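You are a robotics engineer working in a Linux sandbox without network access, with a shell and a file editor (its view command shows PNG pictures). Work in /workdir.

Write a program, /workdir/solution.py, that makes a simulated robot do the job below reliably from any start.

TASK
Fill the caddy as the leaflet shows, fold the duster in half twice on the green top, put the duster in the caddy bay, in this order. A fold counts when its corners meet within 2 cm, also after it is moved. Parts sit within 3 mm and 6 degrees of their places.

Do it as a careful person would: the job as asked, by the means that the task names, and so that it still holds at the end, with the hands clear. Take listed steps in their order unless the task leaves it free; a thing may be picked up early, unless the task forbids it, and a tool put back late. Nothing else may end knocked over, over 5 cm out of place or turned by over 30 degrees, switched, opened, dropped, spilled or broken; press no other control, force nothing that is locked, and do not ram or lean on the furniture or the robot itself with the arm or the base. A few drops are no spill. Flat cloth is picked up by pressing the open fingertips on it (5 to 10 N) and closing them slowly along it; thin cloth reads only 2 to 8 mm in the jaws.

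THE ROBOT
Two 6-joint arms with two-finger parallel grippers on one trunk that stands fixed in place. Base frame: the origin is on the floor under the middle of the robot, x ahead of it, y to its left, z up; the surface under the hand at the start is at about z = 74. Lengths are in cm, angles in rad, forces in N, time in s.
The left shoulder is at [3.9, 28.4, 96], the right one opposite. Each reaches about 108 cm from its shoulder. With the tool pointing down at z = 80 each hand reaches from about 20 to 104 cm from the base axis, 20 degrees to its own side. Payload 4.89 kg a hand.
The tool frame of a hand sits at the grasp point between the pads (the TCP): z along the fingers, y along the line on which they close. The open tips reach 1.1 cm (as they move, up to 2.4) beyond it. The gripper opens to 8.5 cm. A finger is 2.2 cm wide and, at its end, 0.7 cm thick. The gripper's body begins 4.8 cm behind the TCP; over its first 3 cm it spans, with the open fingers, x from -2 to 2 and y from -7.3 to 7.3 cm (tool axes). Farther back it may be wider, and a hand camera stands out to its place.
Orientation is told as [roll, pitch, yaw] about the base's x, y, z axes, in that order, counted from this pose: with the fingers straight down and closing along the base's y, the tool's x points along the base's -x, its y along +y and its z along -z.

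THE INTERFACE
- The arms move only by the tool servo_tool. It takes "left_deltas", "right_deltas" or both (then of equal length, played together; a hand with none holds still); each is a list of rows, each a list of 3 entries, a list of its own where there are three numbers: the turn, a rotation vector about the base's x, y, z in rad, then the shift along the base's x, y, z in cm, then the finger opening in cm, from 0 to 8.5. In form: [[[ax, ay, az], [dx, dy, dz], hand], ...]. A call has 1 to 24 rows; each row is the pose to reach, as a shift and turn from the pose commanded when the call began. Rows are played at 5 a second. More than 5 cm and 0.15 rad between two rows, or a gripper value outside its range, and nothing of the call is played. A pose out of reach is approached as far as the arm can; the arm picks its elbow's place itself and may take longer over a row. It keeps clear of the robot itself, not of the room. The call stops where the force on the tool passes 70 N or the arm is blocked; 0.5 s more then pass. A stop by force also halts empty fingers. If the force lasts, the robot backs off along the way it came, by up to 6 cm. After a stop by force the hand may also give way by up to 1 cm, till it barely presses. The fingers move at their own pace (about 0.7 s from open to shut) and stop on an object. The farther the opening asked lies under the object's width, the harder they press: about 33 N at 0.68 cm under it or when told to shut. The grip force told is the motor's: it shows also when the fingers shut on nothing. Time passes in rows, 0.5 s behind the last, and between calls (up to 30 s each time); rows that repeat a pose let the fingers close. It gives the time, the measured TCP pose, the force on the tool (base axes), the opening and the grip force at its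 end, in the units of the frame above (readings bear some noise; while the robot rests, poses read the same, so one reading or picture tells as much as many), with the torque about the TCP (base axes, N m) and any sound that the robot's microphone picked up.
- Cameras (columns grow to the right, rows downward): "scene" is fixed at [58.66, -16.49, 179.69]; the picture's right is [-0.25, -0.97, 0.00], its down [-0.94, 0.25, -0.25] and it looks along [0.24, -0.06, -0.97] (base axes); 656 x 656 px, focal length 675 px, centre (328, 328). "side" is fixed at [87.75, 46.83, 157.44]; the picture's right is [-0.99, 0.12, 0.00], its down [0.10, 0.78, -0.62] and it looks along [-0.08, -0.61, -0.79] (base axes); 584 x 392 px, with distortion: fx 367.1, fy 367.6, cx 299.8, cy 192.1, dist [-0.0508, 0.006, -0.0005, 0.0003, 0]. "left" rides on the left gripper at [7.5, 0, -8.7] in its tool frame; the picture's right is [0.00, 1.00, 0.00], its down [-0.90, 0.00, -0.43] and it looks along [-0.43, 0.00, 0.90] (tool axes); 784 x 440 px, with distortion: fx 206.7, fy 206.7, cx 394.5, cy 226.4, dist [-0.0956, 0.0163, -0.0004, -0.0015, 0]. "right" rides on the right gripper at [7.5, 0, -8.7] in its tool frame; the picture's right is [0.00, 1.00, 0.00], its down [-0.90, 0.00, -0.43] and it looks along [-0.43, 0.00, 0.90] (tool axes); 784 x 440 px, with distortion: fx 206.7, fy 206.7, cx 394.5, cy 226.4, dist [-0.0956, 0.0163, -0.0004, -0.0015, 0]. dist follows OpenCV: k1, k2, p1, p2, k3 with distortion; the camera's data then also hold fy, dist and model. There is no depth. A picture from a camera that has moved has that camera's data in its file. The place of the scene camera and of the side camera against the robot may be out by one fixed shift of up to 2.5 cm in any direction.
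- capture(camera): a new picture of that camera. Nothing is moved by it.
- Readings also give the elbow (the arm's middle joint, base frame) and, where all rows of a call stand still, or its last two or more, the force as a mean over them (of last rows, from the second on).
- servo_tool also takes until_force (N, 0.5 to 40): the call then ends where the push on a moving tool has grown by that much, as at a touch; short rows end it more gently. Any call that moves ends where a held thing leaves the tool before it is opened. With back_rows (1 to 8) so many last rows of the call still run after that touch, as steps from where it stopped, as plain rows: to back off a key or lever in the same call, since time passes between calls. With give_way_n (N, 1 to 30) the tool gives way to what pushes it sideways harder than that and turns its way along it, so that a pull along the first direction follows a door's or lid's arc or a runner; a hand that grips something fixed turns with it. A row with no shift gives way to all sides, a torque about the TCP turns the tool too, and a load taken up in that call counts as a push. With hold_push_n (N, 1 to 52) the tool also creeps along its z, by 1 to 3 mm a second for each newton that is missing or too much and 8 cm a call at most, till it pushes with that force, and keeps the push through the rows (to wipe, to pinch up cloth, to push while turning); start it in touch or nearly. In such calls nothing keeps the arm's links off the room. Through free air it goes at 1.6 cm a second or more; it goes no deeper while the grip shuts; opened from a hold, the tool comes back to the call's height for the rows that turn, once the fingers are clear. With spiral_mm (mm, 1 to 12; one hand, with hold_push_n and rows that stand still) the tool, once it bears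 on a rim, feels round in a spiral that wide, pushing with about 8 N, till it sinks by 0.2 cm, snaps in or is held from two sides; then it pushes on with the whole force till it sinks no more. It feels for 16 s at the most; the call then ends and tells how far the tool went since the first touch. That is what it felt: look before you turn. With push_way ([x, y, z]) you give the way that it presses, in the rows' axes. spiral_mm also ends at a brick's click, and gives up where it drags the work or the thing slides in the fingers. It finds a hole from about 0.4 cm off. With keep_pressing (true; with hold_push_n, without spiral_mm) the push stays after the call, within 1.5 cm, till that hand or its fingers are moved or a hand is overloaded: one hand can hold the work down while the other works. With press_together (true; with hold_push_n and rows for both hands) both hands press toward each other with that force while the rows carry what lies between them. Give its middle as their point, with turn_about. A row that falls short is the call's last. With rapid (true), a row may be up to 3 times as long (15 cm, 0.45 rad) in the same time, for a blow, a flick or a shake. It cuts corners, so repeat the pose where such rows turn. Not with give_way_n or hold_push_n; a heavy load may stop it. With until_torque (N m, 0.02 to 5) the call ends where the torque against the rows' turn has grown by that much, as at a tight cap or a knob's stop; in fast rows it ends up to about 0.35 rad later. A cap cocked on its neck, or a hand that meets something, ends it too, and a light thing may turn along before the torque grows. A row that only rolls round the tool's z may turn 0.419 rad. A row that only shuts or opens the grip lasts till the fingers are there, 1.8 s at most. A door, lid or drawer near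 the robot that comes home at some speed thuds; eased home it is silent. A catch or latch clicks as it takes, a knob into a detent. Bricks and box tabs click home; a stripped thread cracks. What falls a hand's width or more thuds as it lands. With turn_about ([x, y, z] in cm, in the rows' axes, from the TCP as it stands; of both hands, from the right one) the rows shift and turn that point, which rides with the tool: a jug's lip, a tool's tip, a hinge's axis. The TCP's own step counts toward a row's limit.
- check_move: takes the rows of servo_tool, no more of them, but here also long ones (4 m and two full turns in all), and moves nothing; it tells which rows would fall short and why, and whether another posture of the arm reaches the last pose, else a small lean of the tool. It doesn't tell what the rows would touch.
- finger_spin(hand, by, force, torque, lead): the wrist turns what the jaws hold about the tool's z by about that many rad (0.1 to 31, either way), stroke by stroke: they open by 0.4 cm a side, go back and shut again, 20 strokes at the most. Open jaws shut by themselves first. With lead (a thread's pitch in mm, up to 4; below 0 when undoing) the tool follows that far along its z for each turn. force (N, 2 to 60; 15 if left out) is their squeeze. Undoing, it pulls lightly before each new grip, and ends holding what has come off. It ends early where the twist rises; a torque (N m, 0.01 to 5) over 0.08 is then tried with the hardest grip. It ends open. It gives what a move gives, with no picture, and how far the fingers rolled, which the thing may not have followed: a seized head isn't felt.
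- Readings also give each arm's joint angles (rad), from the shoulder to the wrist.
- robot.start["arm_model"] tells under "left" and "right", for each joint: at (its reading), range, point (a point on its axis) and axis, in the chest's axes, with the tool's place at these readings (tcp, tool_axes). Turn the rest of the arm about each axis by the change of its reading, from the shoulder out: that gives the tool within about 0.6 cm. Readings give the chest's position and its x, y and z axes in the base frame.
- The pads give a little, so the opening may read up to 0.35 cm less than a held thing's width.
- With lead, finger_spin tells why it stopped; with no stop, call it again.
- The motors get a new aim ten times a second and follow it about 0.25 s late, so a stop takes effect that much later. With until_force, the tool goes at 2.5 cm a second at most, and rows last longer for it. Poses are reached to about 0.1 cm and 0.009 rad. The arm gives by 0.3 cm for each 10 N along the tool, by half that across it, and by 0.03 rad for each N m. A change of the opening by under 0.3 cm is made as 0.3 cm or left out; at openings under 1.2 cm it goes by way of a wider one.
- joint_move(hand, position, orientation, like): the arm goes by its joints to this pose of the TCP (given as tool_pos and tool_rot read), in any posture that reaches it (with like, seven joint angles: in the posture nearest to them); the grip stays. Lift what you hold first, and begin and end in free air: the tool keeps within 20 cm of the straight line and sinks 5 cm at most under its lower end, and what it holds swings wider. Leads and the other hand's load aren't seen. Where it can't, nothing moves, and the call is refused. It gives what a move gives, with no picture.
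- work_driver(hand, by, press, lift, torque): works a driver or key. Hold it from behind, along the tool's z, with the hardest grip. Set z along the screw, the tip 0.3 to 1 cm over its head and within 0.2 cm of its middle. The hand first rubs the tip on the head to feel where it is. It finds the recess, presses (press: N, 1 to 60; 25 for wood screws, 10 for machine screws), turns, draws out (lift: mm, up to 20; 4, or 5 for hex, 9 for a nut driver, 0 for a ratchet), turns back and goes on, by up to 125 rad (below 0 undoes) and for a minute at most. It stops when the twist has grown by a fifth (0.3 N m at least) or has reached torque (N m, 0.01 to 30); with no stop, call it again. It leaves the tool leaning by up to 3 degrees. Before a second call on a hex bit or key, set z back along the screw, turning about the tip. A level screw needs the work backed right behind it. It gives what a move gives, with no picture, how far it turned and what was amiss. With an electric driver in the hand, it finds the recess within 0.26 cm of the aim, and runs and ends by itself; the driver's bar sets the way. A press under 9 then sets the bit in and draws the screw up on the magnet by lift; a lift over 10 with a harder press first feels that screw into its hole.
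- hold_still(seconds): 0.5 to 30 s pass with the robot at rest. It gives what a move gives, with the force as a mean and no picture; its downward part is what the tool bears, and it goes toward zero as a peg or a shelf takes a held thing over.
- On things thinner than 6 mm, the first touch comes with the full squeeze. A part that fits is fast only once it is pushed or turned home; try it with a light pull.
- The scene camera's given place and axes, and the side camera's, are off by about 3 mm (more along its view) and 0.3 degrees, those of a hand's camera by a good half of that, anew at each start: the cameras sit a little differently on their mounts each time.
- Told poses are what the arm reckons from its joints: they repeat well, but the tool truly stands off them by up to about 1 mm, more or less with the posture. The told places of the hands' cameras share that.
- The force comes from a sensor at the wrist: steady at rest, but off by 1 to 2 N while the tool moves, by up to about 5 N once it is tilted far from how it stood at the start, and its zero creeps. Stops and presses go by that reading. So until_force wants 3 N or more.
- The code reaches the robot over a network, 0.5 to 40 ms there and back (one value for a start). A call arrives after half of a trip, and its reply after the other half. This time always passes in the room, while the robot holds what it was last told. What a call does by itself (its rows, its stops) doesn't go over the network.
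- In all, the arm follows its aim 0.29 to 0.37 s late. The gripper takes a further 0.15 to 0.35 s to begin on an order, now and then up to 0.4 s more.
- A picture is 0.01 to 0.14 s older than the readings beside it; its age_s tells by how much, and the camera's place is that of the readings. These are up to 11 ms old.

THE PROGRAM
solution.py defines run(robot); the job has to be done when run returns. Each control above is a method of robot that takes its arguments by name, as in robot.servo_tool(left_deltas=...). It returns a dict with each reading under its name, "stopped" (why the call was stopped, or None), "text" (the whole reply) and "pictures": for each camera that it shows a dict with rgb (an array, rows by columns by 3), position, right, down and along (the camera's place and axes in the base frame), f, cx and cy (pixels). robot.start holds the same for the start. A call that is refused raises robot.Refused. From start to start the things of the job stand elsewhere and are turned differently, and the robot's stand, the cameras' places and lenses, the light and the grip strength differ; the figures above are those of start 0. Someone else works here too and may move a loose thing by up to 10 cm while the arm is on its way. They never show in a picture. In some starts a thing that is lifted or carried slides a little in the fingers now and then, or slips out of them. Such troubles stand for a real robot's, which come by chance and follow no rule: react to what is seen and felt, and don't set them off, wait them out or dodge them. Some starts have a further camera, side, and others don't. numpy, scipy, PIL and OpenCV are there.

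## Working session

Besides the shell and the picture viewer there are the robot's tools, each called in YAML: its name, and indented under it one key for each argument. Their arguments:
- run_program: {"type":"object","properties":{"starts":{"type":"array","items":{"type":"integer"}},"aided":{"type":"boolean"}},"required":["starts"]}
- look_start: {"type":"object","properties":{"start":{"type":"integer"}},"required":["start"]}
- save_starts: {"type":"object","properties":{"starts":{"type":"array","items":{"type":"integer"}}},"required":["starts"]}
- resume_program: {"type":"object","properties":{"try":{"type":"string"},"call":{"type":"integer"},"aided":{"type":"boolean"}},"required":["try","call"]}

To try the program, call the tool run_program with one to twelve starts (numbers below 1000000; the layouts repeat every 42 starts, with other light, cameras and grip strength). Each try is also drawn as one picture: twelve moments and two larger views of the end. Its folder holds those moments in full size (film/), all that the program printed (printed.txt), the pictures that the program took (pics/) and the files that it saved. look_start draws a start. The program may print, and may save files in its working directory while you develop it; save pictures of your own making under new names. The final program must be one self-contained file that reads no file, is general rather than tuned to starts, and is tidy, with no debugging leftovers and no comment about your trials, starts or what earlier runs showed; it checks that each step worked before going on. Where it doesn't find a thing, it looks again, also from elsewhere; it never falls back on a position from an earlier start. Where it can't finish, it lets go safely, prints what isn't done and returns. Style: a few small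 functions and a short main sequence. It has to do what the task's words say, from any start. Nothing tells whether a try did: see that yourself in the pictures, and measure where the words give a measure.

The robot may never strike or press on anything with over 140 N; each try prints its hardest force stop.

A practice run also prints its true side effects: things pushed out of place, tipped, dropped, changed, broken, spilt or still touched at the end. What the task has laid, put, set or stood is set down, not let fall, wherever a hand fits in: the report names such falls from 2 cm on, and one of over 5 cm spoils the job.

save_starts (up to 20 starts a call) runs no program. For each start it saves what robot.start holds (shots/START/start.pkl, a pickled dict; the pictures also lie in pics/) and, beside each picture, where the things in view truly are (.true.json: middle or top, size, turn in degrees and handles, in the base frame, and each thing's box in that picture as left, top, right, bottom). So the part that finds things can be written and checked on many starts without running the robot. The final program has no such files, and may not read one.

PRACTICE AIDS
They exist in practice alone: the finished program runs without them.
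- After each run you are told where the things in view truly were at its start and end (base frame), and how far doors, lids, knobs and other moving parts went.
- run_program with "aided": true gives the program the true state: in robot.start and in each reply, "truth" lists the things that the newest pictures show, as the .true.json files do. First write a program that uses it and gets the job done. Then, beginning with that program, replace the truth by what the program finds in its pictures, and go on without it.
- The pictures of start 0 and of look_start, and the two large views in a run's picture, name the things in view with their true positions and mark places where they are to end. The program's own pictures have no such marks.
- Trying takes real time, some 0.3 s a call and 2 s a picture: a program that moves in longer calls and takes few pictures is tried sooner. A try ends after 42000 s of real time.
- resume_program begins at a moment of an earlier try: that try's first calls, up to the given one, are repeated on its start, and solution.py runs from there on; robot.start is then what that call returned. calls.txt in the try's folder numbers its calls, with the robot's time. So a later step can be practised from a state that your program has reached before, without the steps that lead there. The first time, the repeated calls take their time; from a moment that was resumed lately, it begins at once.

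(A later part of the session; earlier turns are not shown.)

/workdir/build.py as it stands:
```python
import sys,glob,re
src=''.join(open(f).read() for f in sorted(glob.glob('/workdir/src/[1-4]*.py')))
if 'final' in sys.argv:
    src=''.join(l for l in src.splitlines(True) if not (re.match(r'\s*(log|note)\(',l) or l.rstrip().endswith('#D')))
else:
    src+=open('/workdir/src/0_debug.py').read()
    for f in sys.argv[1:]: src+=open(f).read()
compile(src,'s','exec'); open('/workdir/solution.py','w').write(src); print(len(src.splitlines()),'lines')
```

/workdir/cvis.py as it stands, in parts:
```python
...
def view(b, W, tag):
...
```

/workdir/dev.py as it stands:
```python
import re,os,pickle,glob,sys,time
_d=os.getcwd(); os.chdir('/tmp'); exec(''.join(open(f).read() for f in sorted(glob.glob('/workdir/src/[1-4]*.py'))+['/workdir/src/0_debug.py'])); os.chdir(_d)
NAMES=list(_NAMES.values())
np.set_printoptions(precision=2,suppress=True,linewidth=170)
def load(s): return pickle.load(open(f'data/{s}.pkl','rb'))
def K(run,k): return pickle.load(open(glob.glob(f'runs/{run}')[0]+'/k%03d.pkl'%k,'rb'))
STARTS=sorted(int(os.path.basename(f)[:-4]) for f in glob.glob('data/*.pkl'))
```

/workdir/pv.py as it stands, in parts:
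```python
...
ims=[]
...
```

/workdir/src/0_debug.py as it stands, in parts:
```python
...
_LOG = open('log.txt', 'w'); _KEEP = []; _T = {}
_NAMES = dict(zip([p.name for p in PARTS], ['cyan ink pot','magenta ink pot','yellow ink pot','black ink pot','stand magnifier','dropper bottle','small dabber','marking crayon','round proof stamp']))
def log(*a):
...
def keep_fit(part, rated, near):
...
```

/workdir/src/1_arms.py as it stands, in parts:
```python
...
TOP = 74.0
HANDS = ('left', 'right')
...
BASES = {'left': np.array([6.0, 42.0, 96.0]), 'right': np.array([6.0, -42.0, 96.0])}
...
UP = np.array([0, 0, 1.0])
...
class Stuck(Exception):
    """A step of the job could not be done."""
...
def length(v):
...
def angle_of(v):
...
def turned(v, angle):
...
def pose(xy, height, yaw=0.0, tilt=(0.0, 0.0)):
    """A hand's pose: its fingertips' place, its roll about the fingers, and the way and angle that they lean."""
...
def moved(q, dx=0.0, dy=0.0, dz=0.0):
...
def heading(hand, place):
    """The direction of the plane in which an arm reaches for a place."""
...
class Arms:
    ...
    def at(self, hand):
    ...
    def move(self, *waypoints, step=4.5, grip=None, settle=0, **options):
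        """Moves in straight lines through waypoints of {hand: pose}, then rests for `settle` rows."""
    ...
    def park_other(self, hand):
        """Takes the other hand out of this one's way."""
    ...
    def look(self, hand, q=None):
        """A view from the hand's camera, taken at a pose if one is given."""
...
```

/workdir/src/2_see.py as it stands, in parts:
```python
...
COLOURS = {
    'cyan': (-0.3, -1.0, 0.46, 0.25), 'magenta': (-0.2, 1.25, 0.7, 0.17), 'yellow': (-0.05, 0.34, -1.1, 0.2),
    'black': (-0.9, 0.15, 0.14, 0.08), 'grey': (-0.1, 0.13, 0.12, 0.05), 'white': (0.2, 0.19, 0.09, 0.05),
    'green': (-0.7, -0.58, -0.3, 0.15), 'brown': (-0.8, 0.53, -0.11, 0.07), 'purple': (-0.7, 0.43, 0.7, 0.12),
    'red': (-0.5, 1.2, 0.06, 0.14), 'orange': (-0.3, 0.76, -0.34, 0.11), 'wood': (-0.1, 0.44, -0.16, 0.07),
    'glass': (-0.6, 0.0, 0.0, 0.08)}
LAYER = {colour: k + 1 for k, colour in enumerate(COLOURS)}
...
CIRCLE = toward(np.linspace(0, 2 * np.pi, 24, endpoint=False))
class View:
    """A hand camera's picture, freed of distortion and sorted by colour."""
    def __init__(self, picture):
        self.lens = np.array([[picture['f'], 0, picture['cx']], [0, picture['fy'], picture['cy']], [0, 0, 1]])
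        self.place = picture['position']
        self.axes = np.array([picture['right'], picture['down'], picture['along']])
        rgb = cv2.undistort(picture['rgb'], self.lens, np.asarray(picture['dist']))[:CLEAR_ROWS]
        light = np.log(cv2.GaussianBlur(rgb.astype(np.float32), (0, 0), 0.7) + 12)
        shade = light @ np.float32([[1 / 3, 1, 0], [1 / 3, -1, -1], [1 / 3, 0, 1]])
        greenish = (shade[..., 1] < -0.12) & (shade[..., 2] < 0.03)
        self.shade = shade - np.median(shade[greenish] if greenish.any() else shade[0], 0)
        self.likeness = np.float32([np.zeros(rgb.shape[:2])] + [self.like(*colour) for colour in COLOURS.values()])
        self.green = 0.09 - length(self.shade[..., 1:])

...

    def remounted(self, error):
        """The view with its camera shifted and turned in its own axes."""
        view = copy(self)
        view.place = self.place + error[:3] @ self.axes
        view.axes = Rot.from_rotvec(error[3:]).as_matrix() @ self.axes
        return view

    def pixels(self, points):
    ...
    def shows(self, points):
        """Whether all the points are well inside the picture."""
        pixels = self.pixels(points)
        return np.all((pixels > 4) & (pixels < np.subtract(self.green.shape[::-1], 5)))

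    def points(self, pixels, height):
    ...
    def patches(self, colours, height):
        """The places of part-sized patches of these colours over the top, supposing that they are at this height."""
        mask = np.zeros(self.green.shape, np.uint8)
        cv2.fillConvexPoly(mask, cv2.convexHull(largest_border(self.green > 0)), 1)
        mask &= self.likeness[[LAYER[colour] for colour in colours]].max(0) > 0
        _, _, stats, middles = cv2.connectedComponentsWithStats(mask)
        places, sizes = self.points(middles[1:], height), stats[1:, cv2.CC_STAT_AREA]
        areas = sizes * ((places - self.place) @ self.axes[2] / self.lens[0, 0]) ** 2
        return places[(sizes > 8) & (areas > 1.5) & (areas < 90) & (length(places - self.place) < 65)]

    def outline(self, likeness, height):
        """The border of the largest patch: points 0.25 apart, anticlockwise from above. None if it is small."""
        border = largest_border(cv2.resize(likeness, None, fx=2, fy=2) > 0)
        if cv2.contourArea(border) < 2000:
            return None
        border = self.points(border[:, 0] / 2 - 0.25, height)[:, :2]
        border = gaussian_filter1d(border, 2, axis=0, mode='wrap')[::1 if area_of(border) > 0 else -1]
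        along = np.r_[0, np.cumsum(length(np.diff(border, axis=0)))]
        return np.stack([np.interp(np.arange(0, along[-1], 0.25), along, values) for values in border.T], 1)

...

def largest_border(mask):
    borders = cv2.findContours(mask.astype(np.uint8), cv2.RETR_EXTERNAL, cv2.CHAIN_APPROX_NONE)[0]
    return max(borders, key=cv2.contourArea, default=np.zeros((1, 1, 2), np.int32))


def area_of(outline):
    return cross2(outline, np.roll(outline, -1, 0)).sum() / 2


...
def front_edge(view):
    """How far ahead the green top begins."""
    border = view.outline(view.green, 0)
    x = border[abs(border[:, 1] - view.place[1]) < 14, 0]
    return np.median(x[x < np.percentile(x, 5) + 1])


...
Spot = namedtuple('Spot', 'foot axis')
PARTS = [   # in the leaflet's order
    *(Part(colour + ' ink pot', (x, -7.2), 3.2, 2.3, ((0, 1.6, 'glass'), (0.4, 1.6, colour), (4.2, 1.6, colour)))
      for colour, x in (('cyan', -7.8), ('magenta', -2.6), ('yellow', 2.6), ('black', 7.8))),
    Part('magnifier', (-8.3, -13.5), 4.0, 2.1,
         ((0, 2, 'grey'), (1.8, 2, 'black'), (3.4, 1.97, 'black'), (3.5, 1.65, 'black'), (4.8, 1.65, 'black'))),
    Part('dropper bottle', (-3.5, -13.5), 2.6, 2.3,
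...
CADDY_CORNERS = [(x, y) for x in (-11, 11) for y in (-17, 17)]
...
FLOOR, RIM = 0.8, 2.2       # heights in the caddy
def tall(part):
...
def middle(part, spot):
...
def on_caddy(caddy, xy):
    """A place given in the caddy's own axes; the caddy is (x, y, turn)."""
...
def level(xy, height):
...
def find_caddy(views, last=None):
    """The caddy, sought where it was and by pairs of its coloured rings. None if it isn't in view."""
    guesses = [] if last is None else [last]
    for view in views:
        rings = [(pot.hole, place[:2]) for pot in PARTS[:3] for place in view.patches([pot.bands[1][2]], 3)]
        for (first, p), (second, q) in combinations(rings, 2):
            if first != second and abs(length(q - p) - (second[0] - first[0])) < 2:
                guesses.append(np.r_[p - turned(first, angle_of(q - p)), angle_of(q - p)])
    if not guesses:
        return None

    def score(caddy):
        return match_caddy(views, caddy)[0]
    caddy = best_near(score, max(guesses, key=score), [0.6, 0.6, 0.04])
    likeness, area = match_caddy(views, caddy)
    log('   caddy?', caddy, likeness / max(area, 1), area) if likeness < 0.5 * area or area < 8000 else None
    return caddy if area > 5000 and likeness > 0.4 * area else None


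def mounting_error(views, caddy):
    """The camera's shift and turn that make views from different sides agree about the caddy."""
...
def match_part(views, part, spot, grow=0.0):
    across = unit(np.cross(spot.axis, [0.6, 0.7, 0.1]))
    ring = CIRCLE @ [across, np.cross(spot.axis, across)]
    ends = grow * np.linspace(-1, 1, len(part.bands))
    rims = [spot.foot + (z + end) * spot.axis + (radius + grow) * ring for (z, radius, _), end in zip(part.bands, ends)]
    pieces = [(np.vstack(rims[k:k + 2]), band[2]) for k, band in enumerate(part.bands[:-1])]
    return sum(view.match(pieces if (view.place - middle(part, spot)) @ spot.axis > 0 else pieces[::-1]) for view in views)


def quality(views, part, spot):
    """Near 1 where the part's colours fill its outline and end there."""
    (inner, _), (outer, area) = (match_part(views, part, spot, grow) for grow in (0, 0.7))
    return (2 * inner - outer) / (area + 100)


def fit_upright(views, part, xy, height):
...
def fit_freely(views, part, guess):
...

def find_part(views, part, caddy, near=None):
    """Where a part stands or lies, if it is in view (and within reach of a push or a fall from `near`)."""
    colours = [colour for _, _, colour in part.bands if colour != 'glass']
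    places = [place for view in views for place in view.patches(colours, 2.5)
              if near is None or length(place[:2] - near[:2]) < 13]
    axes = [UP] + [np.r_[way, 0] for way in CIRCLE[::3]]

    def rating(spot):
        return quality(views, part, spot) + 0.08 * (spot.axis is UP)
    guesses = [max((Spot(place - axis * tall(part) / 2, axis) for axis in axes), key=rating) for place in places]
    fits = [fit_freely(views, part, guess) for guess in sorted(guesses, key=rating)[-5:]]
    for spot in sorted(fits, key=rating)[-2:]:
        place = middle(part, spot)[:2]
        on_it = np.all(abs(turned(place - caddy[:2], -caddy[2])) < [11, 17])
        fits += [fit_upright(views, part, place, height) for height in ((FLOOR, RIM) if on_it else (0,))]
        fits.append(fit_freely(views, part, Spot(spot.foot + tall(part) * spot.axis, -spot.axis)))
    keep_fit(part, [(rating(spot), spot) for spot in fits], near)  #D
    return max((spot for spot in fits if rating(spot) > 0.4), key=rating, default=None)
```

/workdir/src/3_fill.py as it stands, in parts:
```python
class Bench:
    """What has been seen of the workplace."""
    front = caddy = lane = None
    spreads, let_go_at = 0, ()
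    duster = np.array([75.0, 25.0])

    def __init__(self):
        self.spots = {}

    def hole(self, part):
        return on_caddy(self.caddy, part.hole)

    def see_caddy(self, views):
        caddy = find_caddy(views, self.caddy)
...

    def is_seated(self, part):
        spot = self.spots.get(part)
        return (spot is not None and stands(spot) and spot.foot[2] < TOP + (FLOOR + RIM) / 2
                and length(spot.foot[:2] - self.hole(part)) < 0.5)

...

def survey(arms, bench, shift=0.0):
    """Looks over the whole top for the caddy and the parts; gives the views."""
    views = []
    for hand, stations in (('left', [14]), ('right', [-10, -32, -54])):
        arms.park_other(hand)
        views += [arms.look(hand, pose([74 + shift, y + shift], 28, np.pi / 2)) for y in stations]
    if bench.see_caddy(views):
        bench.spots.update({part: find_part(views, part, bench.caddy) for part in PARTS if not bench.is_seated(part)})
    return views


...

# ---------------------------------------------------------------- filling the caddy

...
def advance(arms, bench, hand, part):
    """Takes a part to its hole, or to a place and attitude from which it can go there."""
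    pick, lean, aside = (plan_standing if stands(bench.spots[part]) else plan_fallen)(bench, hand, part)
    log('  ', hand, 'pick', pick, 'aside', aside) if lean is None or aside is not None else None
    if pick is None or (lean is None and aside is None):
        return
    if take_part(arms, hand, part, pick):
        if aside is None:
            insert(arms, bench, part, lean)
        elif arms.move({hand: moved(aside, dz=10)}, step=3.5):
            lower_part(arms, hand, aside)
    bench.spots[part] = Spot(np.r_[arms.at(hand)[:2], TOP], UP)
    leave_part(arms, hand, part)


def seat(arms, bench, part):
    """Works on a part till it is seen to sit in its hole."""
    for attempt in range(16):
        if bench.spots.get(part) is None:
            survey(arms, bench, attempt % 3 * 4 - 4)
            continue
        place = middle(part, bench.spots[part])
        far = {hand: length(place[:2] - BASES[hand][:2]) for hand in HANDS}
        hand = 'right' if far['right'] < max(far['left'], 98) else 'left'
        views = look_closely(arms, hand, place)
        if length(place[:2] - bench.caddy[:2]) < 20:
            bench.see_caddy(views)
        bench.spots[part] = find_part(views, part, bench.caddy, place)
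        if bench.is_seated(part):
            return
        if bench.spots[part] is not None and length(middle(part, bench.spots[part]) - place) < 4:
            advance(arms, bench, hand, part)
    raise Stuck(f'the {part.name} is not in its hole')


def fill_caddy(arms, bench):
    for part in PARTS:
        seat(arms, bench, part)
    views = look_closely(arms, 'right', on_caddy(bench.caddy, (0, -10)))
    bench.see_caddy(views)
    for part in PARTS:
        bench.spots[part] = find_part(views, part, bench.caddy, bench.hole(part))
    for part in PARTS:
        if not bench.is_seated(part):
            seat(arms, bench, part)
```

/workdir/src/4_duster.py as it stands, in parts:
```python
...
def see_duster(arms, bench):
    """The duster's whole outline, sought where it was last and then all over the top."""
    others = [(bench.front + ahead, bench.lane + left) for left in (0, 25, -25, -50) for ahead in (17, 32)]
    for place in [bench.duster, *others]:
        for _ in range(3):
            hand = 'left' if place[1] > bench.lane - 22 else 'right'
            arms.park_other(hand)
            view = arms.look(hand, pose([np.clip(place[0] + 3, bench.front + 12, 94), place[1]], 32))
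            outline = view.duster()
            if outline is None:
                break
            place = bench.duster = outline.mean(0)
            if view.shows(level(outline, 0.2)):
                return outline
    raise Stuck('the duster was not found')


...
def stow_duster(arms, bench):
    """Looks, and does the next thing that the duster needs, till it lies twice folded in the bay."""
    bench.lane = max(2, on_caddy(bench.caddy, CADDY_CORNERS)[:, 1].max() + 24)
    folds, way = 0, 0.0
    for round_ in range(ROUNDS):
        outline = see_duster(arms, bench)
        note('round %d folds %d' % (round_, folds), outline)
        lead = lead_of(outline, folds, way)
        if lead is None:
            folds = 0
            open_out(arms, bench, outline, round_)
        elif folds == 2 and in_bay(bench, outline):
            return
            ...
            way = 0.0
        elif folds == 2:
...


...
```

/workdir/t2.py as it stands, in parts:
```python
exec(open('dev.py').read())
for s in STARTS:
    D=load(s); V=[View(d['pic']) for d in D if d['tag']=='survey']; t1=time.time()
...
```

View /workdir/v/m.png

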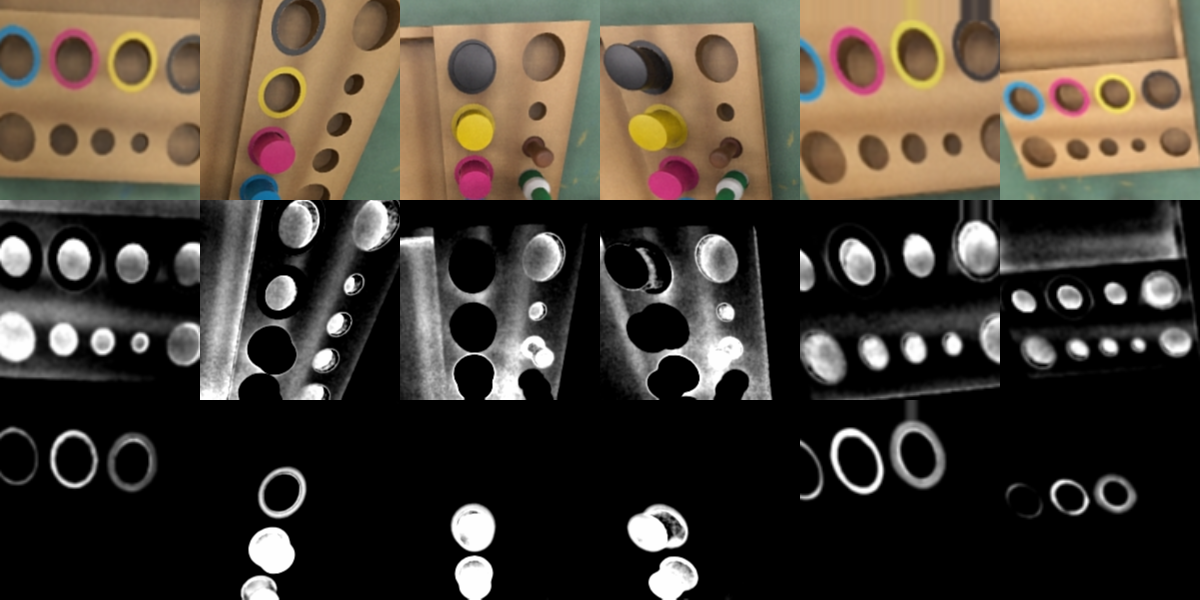

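```bash
cd /workdir && cat > t4.py <<'E'
exec(open('dev.py').read())
import matplotlib; matplotlib.use('Agg'); import matplotlib.pyplot as plt
def mask(v,pts):
    m=np.zeros(v.green.shape,np.uint8); cv2.fillConvexPoly(m,cv2.convexHull(np.int32(v.pixels(pts)*16)),1,8,4); return m>0
fig,ax=plt.subplots(2,4,figsize=(13,6)); rng=np.random.default_rng(0)
for a,s in zip(ax.flat,STARTS):
    W=[];B=[]
    for d in load(s):
        v=View(d['pic']); T={t['name']:t for t in d['truth']}
        if v.place[2]>105: continue
        if 'caddy' in T and len(W)<3 and 'small dabber' in T and length(np.subtract(T['small dabber']['centre'],T['caddy']['centre']))>20:
            c=T['caddy']; c=np.r_[c['centre'][:2],np.radians(c['yaw'])]
            W.append(v.shade[mask(v,level(on_caddy(c,[(-10,-16),(10,-16),(10,16),(-10,16)]),2.2))])
        if 'small dabber' in T and T['small dabber']['tilt']<5:
            p=np.array(T['small dabber']['centre'])
            if length(p-v.place)<30 and d['pic']['position'][2]>90: B.append(v.shade[mask(v,np.vstack([np.c_[p[:2]+0.45*CIRCLE,np.full(24,p[2]+z)] for z in (-1,2.5)]))])
    for X,col in ((W,'g'),(B,'r')):
        if X:
            X=np.vstack(X); X=X[rng.integers(len(X),size=1500)]; a.plot(X[:,0],X[:,1]+X[:,2],col+'.',ms=1)
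    a.set_xlim(-1.5,.5); a.set_ylim(0,.7); a.set_title(s); a.grid()
plt.tight_layout(); plt.savefig('v/m.png',dpi=75)
E
python t4.py
```

```text
Traceback (most recent call last):
  File "/workdir/t4.py", line 2, in <module>
    import matplotlib; matplotlib.use('Agg'); import matplotlib.pyplot as plt
    ^^^^^^^^^^^^^^^^^
ModuleNotFoundError: No module named 'matplotlib'
```

View /workdir/v/m.png

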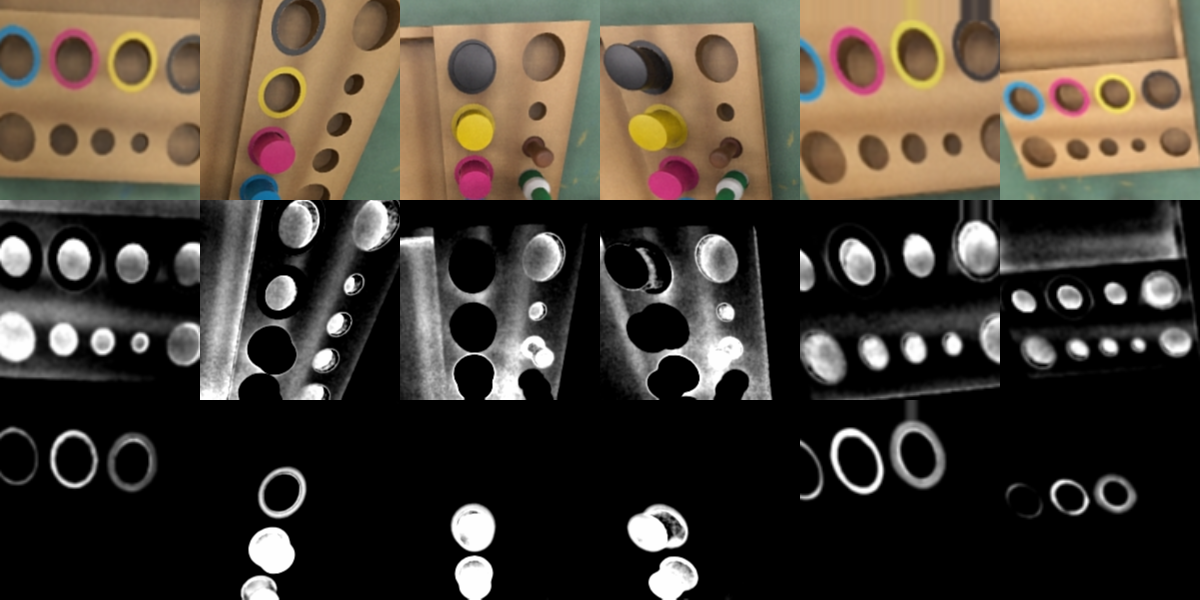

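```bash
cd /workdir && python - <<'E'
s=open('t4.py').read()
s=s.replace("import matplotlib; matplotlib.use('Agg'); import matplotlib.pyplot as plt\n","").replace("fig,ax=plt.subplots(2,4,figsize=(13,6)); ","").replace("for a,s in zip(ax.flat,STARTS):","for s in STARTS:")
s=s[:s.index("    for X,col")]+'''    o=str(s)
    for X,col in ((W,'wood'),(B,'dab')):
        if X:
            X=np.vstack(X); X=X[(X[:,1]>0.3)&(X[:,1]<0.75)&(X[:,2]>-0.35)]
            o+=f" | {col} L{np.percentile(X[:,0],[5,50,95])} r{np.percentile(X[:,1],[5,50,95])} r+b{np.percentile(X[:,1]+X[:,2],[5,50,95])}"
    print(o)
'''
exec(s)
E
```

```text
0 | dab L[-1.11 -0.79 -0.11] r[0.45 0.53 0.59] r+b[0.25 0.37 0.48]
3 | wood L[-0.56  0.09  0.25] r[0.39 0.44 0.52] r+b[0.19 0.29 0.38] | dab L[-1.09 -0.43 -0.15] r[0.44 0.51 0.57] r+b[0.26 0.4  0.45]
7 | wood L[-0.54  0.11  0.3 ] r[0.4  0.45 0.52] r+b[0.21 0.26 0.37] | dab L[-0.98 -0.76 -0.18] r[0.43 0.54 0.61] r+b[0.24 0.39 0.49]
9 | wood L[-0.53  0.08  0.26] r[0.4  0.45 0.52] r+b[0.21 0.29 0.39] | dab L[-1.07 -0.83 -0.2 ] r[0.47 0.56 0.62] r+b[0.27 0.35 0.47]
14 | wood L[-0.5   0.1   0.27] r[0.4  0.44 0.51] r+b[0.2  0.29 0.38] | dab L[-1.01 -0.74 -0.07] r[0.37 0.53 0.61] r+b[0.24 0.34 0.47]
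15 | wood L[-0.49  0.1   0.29] r[0.4  0.45 0.52] r+b[0.21 0.29 0.39] | dab L[-1.12 -0.82 -0.2 ] r[0.45 0.54 0.65] r+b[0.25 0.36 0.46]
17 | wood L[-0.5   0.18  0.36] r[0.4  0.45 0.52] r+b[0.23 0.29 0.36]
18 | wood L[-0.56  0.07  0.26] r[0.39 0.44 0.51] r+b[0.18 0.26 0.34] | dab L[-1.04 -0.81 -0.17] r[0.45 0.51 0.59] r+b[0.21 0.33 0.46]
```

```bash
cd /workdir && python - <<'E'
s=open('src/2_see.py').read()
a=s.index("        self.likeness = np.float32"); b=s.index("    def remounted")
s=s[:a]+'''        self.likeness = np.float32([np.zeros(rgb.shape[:2])] + [self.like(colour) for colour in COLOURS])

    def away_from(self, colour):
        *shade, stray = COLOURS[colour]
        return length((self.shade - np.float32(shade)) / np.float32([0.3, stray, stray]))

    def like(self, colour):
        """From -1 to 1: how much each pixel looks like a colour rather than like the top or anything else."""
        shade, weights = np.float32(COLOURS[colour][:3]), np.float32([0.15, 1, 1])
        share = self.shade @ (weights ** 2 * shade) / np.sum((weights * shade) ** 2)
        limit = np.minimum(3, self.away_from('wood')) if colour == 'brown' else 3
        return np.clip(np.minimum(limit - self.away_from(colour), 4 * share - 2), -1, 1)

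'''+s[b:]
s=s.replace("np.subtract(self.green.shape[::-1], 5)","np.subtract(self.shade.shape[1::-1], 5)")
s=s.replace('''these colours over the top, supposing that they are at this height."""
        mask = np.zeros(self.green.shape, np.uint8)
        cv2.fillConvexPoly(mask, cv2.convexHull(largest_border(self.green > 0)), 1)
        mask &= self.likeness[[LAYER[colour] for colour in colours]].max(0) > 0
        _, _, stats, middles = cv2.connectedComponentsWithStats(mask)
''','''these colours, supposing that they are at this height."""
        mask = self.likeness[[LAYER[colour] for colour in colours]].max(0) > 0
        _, _, stats, middles = cv2.connectedComponentsWithStats(mask.astype(np.uint8))
''')
s=s.replace('''        border = largest_border(cv2.resize(likeness, None, fx=2, fy=2) > 0)
        if cv2.contourArea(border) < 2000:
            return None
        border = self.points(border[:, 0] / 2 - 0.25, height)[:, :2]
''','''        mask = cv2.resize(likeness, None, fx=2, fy=2) > 0
        borders = cv2.findContours(mask.astype(np.uint8), cv2.RETR_EXTERNAL, cv2.CHAIN_APPROX_NONE)[0]
        if max(map(cv2.contourArea, borders), default=0) < 4000:
            return None
        border = self.points(max(borders, key=cv2.contourArea)[:, 0] / 2 - 0.25, height)[:, :2]
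''')
a=s.index("def largest_border"); b=s.index("def area_of"); s=s[:a]+s[b:]
s=s.replace("view.outline(view.green, 0)","view.outline(0.09 - length(view.shade[..., 1:]), 0)")
a=s.index('''    """The caddy, sought where'''); b=s.index("    if not guesses:")
s=s[:a]+'''    """The caddy, sought where it was, else round every patch that may be one of its rings. None if it isn't in view."""
    guesses = [last] if last is not None else [
        np.r_[place[:2] - turned(pot.hole, turn), turn] for view in views for pot in PARTS[:3]
        for place in view.patches([pot.bands[1][2]], RIM) for turn in angle_of(CIRCLE)]
'''+s[b:]
s=s.replace('''    return caddy if area > 5000 and likeness > 0.4 * area else None
''','''    if area > 5000 and likeness > 0.4 * area:
        return caddy
    return None if last is None else find_caddy(views)
''')
s=s.replace('''    rims = [spot.foot + (z + end) * spot.axis + (radius + grow) * ring for (z, radius, _), end in zip(part.bands, ends)]
''','''    hidden = RIM - FLOOR if spot.foot[2] == TOP + FLOOR else 0
    rims = [spot.foot + (max(z, hidden) + end) * spot.axis + (radius + grow) * ring
            for (z, radius, _), end in zip(part.bands, ends)]
''')
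s=s.replace('''def find_part(views, part, caddy, near=None):
    """Where a part stands or lies, if it is in view (and within reach of a push or a fall from `near`)."""''','''def find_part(views, part, caddy, may_be_at):
    """Where a part stands or lies, if it is in view at a place that passes the test."""''')
s=s.replace('''view.patches(colours, 2.5)
              if near is None or length(place[:2] - near[:2]) < 13]''','''view.patches(colours, 2.5) if may_be_at(place[:2])]''')
s=s.replace('''    keep_fit(part, [(rating(spot), spot) for spot in fits], near)  #D
''','''    fits = [spot for spot in fits + [fit_upright(views, part, on_caddy(caddy, part.hole), FLOOR)] if may_be_at(spot.foot[:2])]
    keep_fit(part, [(rating(spot), spot) for spot in fits], None if len(views) > 2 else 1)  #D
''')
open('src/2_see.py','w').write(s)

s=open('src/3_fill.py').read()
s=s.replace('''    front = caddy = lane = None
    spreads, let_go_at = 0, ()
    duster = np.array([75.0, 25.0])
''','''    front = caddy = lane = duster = None
    spreads, let_go_at = 0, ()
''')
s=s.replace('''    def is_seated(self, part):''','''    def see_part(self, views, part, near=None):
        """Seeks a part between the front edge and the leaflet, or within a push or a fall from `near`."""
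        def may_be_at(place):
            close = place[1] > self.caddy[1] - 22 if near is None else length(place - near[:2]) < 13
            return close and self.front - 2 < place[0] < self.front + 46
        self.spots[part] = find_part(views, part, self.caddy, may_be_at)

    def is_seated(self, part):''')
a=s.index("def survey"); b=s.index("# ---------------------------------------------------------------- filling")
s=s[:a]+'''def survey(arms, shift):
    """Views of the whole top."""
    views = []
    for hand, stations in (('left', [14]), ('right', [-8, -30, -52])):
        arms.park_other(hand)
        views += [arms.look(hand, pose([74 + shift, y + shift], 28, np.pi / 2)) for y in stations]
    return views


def get_bearings(arms, bench):
    """Finds the caddy, sets the right camera true by it, and measures the front edge; then finds the rest."""
    for shift in (0, 6, -6):
        views = survey(arms, shift)
        if bench.see_caddy(views):
            block = on_caddy(bench.caddy, (0, -9))
            close = [arms.look('right', pose(block, 12, heading('right', block) + turn)) for turn in (1.3, 0, -1.3)]
            if bench.see_caddy(close):
                break
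    else:
        raise Stuck('the caddy was not found')
    arms.mounting['right'] = mounting_error(close, bench.caddy)
    bench.lane = max(2, on_caddy(bench.caddy, CADDY_CORNERS)[:, 1].max() + 24)
    bench.front = front_edge(arms.look('right', pose([front_edge(views[1]) + 8, -4], 14)))
    log('bearings', front_edge(views[1]), bench.front, bench.caddy, arms.mounting['right'] * [1, 1, 1, 57, 57, 57])
    bench.duster = np.array([bench.front + 20, bench.caddy[1] + 70])
    see_duster(arms, bench)
    for part in PARTS:
        bench.see_part(views, part)


def look_closely(arms, bench, hand, place):
    """Two views of a place, from its left and its right."""
    arms.park_other(hand)
    way = heading(hand, place)
    stations = [pose(np.minimum(place[:2] + turned([3, side], way), [bench.front + 41, np.inf]), 12, way) for side in (7, -7)]
    stations.sort(key=lambda q: length(q[:2] - arms.at(hand)[:2]))
    if arms.at(hand)[2] > TOP + 20:
        arms.move({hand: moved(stations[0], dz=8)})
    return [arms.look(hand, q) for q in stations]


'''+s[b:]
a=s.index("def seat(")
s=s[:a]+'''def seat(arms, bench, part):
    """Works on a part till it is seen to sit in its hole."""
    for attempt in range(20):
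        if bench.is_seated(part):
            return
        if bench.spots[part] is None:
            bench.see_part(survey(arms, attempt % 3 * 4 - 4), part)
            continue
        place = middle(part, bench.spots[part])
        far = {hand: length(place[:2] - BASES[hand][:2]) for hand in HANDS}
        hand = 'right' if far['right'] < max(far['left'], 98) else 'left'
        views = look_closely(arms, bench, hand, place)
        if length(place[:2] - bench.caddy[:2]) < 20:
            bench.see_caddy(views)
        bench.see_part(views, part, place)
        spot = bench.spots[part]
        if spot is not None and not bench.is_seated(part) and length(middle(part, spot) - place) < 4:
            advance(arms, bench, hand, part)
    raise Stuck(f'the {part.name} is not in its hole')


def fill_caddy(arms, bench):
    """Seats the parts in the leaflet's order, till one look shows them all in their holes."""
    for _ in range(3):
        for part in PARTS:
            seat(arms, bench, part)
        views = look_closely(arms, bench, 'right', on_caddy(bench.caddy, (0, -10)))
        bench.see_caddy(views)
        for part in PARTS:
            bench.see_part(views, part, bench.hole(part))
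        if all(map(bench.is_seated, PARTS)):
            return
    for part in PARTS:
        seat(arms, bench, part)
'''
s=s.replace("    bench.spots[part] = Spot(np.r_[arms.at(hand)[:2], TOP], UP)\n","    bench.spots[part] = Spot(np.r_[arms.at(hand)[:2], TOP + RIM], UP)\n")
open('src/3_fill.py','w').write(s)
s=open('src/4_duster.py').read()
s=s.replace("    bench.lane = max(2, on_caddy(bench.caddy, CADDY_CORNERS)[:, 1].max() + 24)\n","")
s=s.replace("            if outline is None:\n                break","            if outline is None or outline[:, 0].mean() > bench.front + 44:\n                break")
open('src/4_duster.py','w').write(s)
E
sed -i 's/        if not os.environ.get(.RAW.).*$//' pv.py
cat > t4.py <<'E'
exec(open('dev.py').read())
for run,sets,pairs in (('030_start6',[(1,2,3,4),(5,6,7,8),(9,10,11,12)],[(26,27,1)]),('030_start18',[(1,2,3,4),(43,44,45,46),(49,50,51,52)],[(41,42,6),(59,60,6),(65,66,6),(67,68,6),(36,37,6),(26,27,3),(41,42,3)])):
    b=Bench(); b.front=52 if run[-1]=='6' else 62
    def rep(V,T,n,near=None):
        part=PARTS[n]; b.see_part(V,part,near); S=b.spots[part]
        return ' none' if S is None else f" {quality(V,part,S):.2f}/{length(middle(part,S)-T[NAMES[n]]['centre']):.1f}{'' if S.axis is UP else '*'}"
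    for ks in sets:
        D=[K(run,k) for k in ks]; V=[View(d['pic']) for d in D]; T={t['name']:t for d in D for t in d['truth']}; t0=time.time()
        b.caddy=find_caddy(V); print(run,ks[0],b.caddy,round(time.time()-t0,1),round(front_edge(V[1]),2),''.join(rep(V,T,n) for n in range(9)))
    for *ks,n in pairs:
        D=[K(run,k) for k in ks]; V=[View(d['pic']) for d in D]; T={t['name']:t for d in D for t in d['truth']}; b.see_caddy(V)
        print(ks,n,rep(V,T,n,b.hole(PARTS[n])),b.is_seated(PARTS[n]))
E
python t4.py; grep 'fit!' /tmp/log.txt | cut -c1-150
```

```text
030_start6 1 [ 72.39 -32.73   3.1 ] 0.5 51.08  0.79/0.1 0.71/0.3 0.53/0.1 0.73/0.0 0.59/0.1 1.04/0.3 0.45/33.7 0.72/0.2 0.69/0.3
030_start6 5 [ 72.36 -32.77   3.1 ] 0.3 51.04  0.77/0.1 0.50/0.1 0.75/0.0 0.79/0.3 0.63/0.1 0.95/0.3 0.54/0.9* 0.71/0.3 0.71/0.2
030_start6 9 [ 72.45 -32.69   3.1 ] 0.4 51.18  0.78/0.2 0.78/0.1 0.66/0.1 0.61/0.1 0.57/0.2 1.07/0.3 0.54/0.9* 0.70/0.3 0.76/0.2*
[26, 27] 1  0.83/0.3* True
030_start18 1 [ 91.08 -37.4    3.23] 0.5 61.45  0.50/0.1 0.77/0.1 0.57/0.2 0.59/0.2 0.72/0.2 0.87/0.2 0.59/0.6* 0.72/0.3 0.81/0.1*
030_start18 43 [ 91.05 -37.43   3.22] 0.4 61.49  0.72/0.3 0.76/1.6 0.72/1.5 0.75/1.5 0.69/17.4 0.88/0.2 0.68/0.3 0.68/0.2 0.75/0.2
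030_start18 49 [ 91.16 -37.39   3.22] 0.4 61.45  0.78/0.3 0.74/0.3 0.56/0.4 0.68/0.2 0.67/17.3 0.87/0.1 0.63/0.2 0.70/0.3 0.82/0.2*
[41, 42] 6  0.76/0.0 True
[59, 60] 6  0.76/0.0 True
[65, 66] 6  0.71/0.1 True
[67, 68] 6  0.76/0.0 True
[36, 37] 6  0.47/22.6 True
[26, 27] 3  0.68/0.4 True
[41, 42] 3  0.64/0.1 True
  fit! 0 dabber far 0.53 [76.34, -19.26, 74.8] True err None None
  fit! 0 dabber far 0.54 [69.42, 13.72, 74.18] [0.28, -0.01, 0.96] err None None
  fit! 0 dabber far 0.54 [69.4, 12.7, 78.18] [0.02, 0.33, -0.94] err None None
  fit! 0 stamp far 0.76 [85.21, 11.45, 74.08] [-0.19, -0.11, 0.98] err None None
  fit! 0 magenta ink pot near 0.83 [74.89, -25.37, 74.99] [0.1, -0.03, 0.99] err None None
  fit! 0 dabber far 0.59 [71.37, -10.7, 73.52] [0.06, -0.17, 0.98] err None None
  fit! 0 stamp far 0.81 [99.49, -13.22, 73.98] [-0.21, -0.04, 0.98] err None None
  fit! 0 stamp far 0.82 [99.5, -13.14, 73.95] [-0.2, -0.05, 0.98] err None None
  fit! 0 dabber near 0.55 [89.6, -24.1, 74.8] True err None None
```

```bash
cd /workdir && cat > t4.py <<'E'
exec(open('dev.py').read())
from collections import defaultdict
R=defaultdict(list)
def runs():
    for s in STARTS: yield [d for d in load(s)]
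    for r in glob.glob('runs/030*'): yield [pickle.load(open(f,'rb')) for f in sorted(glob.glob(r+'/k*.pkl'))]
for D in runs():
    for d in D:
        T={t['name']:t for t in d['truth']}
        if 'caddy' not in T: continue
        v=View(d['pic']); c=T['caddy']; c=np.r_[c['centre'][:2],np.radians(c['yaw'])]
        for n,part in zip(NAMES,PARTS):
            h=on_caddy(c,part.hole); off=length(h-v.place[:2])
            if v.place[2]>100 or not 5<off<11 or not v.shows(level([h],7)): continue
            there=n in T and length(T[n]['centre'][:2]-h)<0.6
            if n in T and not there and length(T[n]['centre'][:2]-h)<6: continue
            S=fit_upright([v],part,h,FLOOR); 
            if length(S.foot[:2]-h)>0.5: S=Spot(np.r_[h,TOP+FLOOR],UP)
            l,a=match_part([v],part._replace(bands=part.bands[-2:]),S)
            R[n,there].append((quality([v],part,S),l/max(a,1)))
for k in sorted(R): X=np.array(R[k]); print(k,len(X),'q',np.percentile(X[:,0],[0,20,80,100]),'top',np.percentile(X[:,1],[0,20,80,100]))
E
python t4.py
```

```text
('black ink pot', np.False_) 36 q [-0.05 -0.    0.07  0.08] top [-0.89 -0.82 -0.74 -0.73]
('black ink pot', np.True_) 43 q [-0.15  0.5   0.67  0.8 ] top [-0.45  0.36  0.67  0.84]
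('cyan ink pot', np.False_) 5 q [-0.02 -0.01  0.07  0.18] top [-0.93 -0.89 -0.78 -0.6 ]
('cyan ink pot', np.True_) 29 q [-0.21  0.62  0.78  0.8 ] top [-0.78  0.59  0.81  0.89]
('dropper bottle', np.False_) 50 q [0.02 0.12 0.14 0.18] top [-1. -1. -1. -1.]
('dropper bottle', np.True_) 15 q [-0.06  0.96  1.02  1.12] top [-0.58  0.31  0.54  0.72]
('magenta ink pot', np.False_) 21 q [-0.1  -0.04  0.    0.02] top [-0.73 -0.71 -0.65 -0.62]
('magenta ink pot', np.True_) 57 q [-0.27  0.64  0.77  0.82] top [-0.51  0.74  0.98  1.  ]
('marking crayon', np.False_) 50 q [0.32 0.34 0.37 0.4 ] top [-1. -1. -1. -1.]
('marking crayon', np.True_) 7 q [0.64 0.79 0.83 0.83] top [0.07 0.64 0.77 0.79]
('round proof stamp', np.False_) 62 q [-0.16  0.03  0.06  0.09] top [-1. -1. -1. -1.]
('round proof stamp', np.True_) 7 q [0.64 0.86 0.9  0.9 ] top [0.46 0.78 0.87 0.92]
('small dabber', np.False_) 56 q [0.21 0.3  0.4  0.52] top [-0.99 -0.86 -0.64 -0.56]
('small dabber', np.True_) 15 q [0.18 0.7  0.82 0.83] top [-0.28  0.1   0.55  0.63]
('stand magnifier', np.False_) 16 q [-0.17 -0.1  -0.04 -0.04] top [-1.   -1.   -0.99 -0.99]
('stand magnifier', np.True_) 13 q [-0.08  0.52  0.59  0.6 ] top [-0.93  0.11  0.36  0.43]
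('yellow ink pot', np.False_) 49 q [-0.21 -0.05  0.07  0.24] top [-0.82 -0.67 -0.5  -0.2 ]
('yellow ink pot', np.True_) 45 q [-0.19  0.55  0.69  0.74] top [-0.36  0.63  0.9   1.  ]
```

```bash
cd /workdir && python - <<'E'
s=open('src/2_see.py').read()
s=s.replace('''    """Near 1 where the part's colours fill its outline and end there."""
    (inner, _), (outer, area) = (match_part(views, part, spot, grow) for grow in (0, 0.7))
    return (2 * inner - outer) / (area + 100)
''','''    """Near 1 where the part's colours fill its outline, up to its top, and end there."""
    (inner, _), (outer, area) = (match_part(views, part, spot, grow) for grow in (0, 0.7))
    top, top_area = match_part(views, part._replace(bands=part.bands[-2:]), spot)
    return (2 * inner - outer) / (area + 100) + min(0, top / (top_area + 1) + 0.1)
''')
s=s.replace('''    guesses = [max((Spot(place - axis * tall(part) / 2, axis) for axis in axes), key=rating) for place in places]
    fits = [fit_freely(views, part, guess) for guess in sorted(guesses, key=rating)[-5:]]
''','''    guesses = [max((Spot(place - axis * tall(part) / 2, axis) for axis in axes), key=rating) for place in places]
    fits = [fit_freely(views, part, guess) for guess in sorted(guesses, key=rating)[-6:]]
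''')
open('src/2_see.py','w').write(s)
s=open('src/3_fill.py').read()
s=s.replace('''            return close and self.front - 2 < place[0] < self.front + 46
''','''            taken = any(self.is_seated(other) and length(place - self.hole(other)) < 2 for other in PARTS if other != part)
            return close and not taken and self.front - 2 < place[0] < self.front + 46
''')
open('src/3_fill.py','w').write(s)
E
python build.py
```

```text
1056 lines
```

run_program:
  starts: [6,18]
  aided: true

```text
start 6: the program ran to its end; ended at 852 s after 432 calls; force stops 0; side effects: none; picture: runs/031_start6/film.png
truly, at the start (base frame, cm): caddy middle [72.4, -32.6, 75.1], turned 178.0 degrees; cyan ink pot middle [84.9, 3.5, 76.1], turned -32.0 degrees; magenta ink pot middle [75.4, -8.6, 76.1], turned 79.0 degrees; yellow ink pot middle [61.7, 8.7, 76.1], turned -135.0 degrees; black ink pot middle [57.2, -2.5, 76.1], turned 173.0 degrees; stand magnifier middle [70.8, 2.4, 76.4], turned -96.0 degrees; dropper bottle middle [92.8, -16.3, 77.5], turned -34.0 degrees; small dabber middle [69.3, 13.7, 76.6], turned -75.0 degrees; round proof stamp middle [84.5, 11.2, 76.5], turned -95.0 degrees; marking crayon middle [88.4, -3.8, 76.3], turned -116.0 degrees; duster middle [69.0, 43.5, 75.9], its own corners [[72.8, 42.4, 74.1], [76.6, 39.2, 76.4], [66.3, 50.0, 74.1], [68.5, 53.0, 74.1]], 23% lying open; green top top [87.0, 10.0, 74.0], turned -90.0 degrees; caddy bay top [72.1, -38.7, 74.8], turned 178.0 degrees
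truly, at the end (base frame, cm): caddy middle [72.4, -32.6, 75.1], turned 178.0 degrees; cyan ink pot middle [80.5, -25.6, 76.9], turned -52.0 degrees; magenta ink pot middle [75.3, -25.5, 76.9], turned 66.0 degrees; yellow ink pot middle [70.1, -25.3, 76.9], turned -164.0 degrees; black ink pot middle [64.8, -25.2, 76.9], turned 151.0 degrees; stand magnifier middle [81.2, -19.5, 77.2], turned -114.0 degrees; dropper bottle middle [76.3, -19.2, 78.3], turned -35.0 degrees; small dabber middle [72.5, -19.0, 77.4], turned -94.0 degrees; round proof stamp middle [64.5, -18.8, 77.3], turned -112.0 degrees; marking crayon middle [68.9, -18.9, 77.1], turned -124.0 degrees; duster middle [68.2, 27.4, 75.0], its own corners [[68.4, 18.3, 74.2], [65.1, 9.2, 74.4], [69.0, 29.5, 74.2], [70.4, 43.9, 74.1]], 51% lying open; green top top [87.0, 10.0, 74.0], turned -90.0 degrees; caddy bay top [72.1, -38.7, 74.8], turned 178.0 degrees
Not done: the duster does not lie folded in the bay

start 18: the program ran to its end; ended at 623 s after 315 calls; force stops 0; side effects: none; picture: runs/031_start18/film.png
truly, at the start (base frame, cm): caddy middle [91.0, -37.5, 75.1], turned -175.0 degrees; cyan ink pot middle [68.6, -16.4, 76.1], turned 66.0 degrees; magenta ink pot middle [79.6, 7.5, 76.1], turned -118.0 degrees; yellow ink pot middle [79.2, -3.8, 76.1], turned 61.0 degrees; black ink pot middle [70.6, -25.2, 76.1], turned -110.0 degrees; stand magnifier middle [85.5, -5.5, 76.4], turned -72.0 degrees; dropper bottle middle [89.7, -14.4, 77.5], turned -82.0 degrees; small dabber middle [71.2, -11.0, 76.6], turned 116.0 degrees; round proof stamp middle [98.9, -13.4, 76.5], turned 129.0 degrees; marking crayon middle [104.8, -9.8, 76.3], turned 101.0 degrees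; duster middle [85.6, 31.9, 76.4], its own corners [[88.1, 32.6, 74.1], [94.3, 28.8, 75.0], [77.6, 33.7, 74.1], [84.2, 43.0, 74.1]], 23% lying open; green top top [97.0, -5.0, 74.0], turned -90.0 degrees; caddy bay top [91.5, -43.6, 74.8], turned -175.0 degrees
truly, at the end (base frame, cm): caddy middle [91.7, -36.5, 75.1], turned -176.0 degrees; cyan ink pot middle [99.0, -28.8, 76.9], turned 53.0 degrees; magenta ink pot middle [93.8, -29.1, 76.9], turned -145.0 degrees; yellow ink pot middle [67.9, 9.0, 75.6], turned -176.0 degrees; black ink pot middle [70.6, -25.2, 76.1], turned -110.0 degrees; stand magnifier middle [85.5, -5.5, 76.4], turned -72.0 degrees; dropper bottle middle [89.7, -14.4, 77.5], turned -82.0 degrees; small dabber middle [71.2, -11.0, 76.6], turned 116.0 degrees; round proof stamp middle [98.9, -13.4, 76.5], turned 129.0 degrees; marking crayon middle [104.8, -9.8, 76.3], turned 101.0 degrees; duster middle [85.6, 31.9, 76.4], its own corners [[88.1, 32.6, 74.1], [94.3, 28.8, 75.0], [77.6, 33.7, 74.1], [84.2, 43.0, 74.1]], 23% lying open; green top top [97.0, -5.0, 74.0], turned -90.0 degrees; caddy bay top [92.1, -42.6, 74.8], turned -176.0 degrees
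Not done: the yellow ink pot is not in its hole
```

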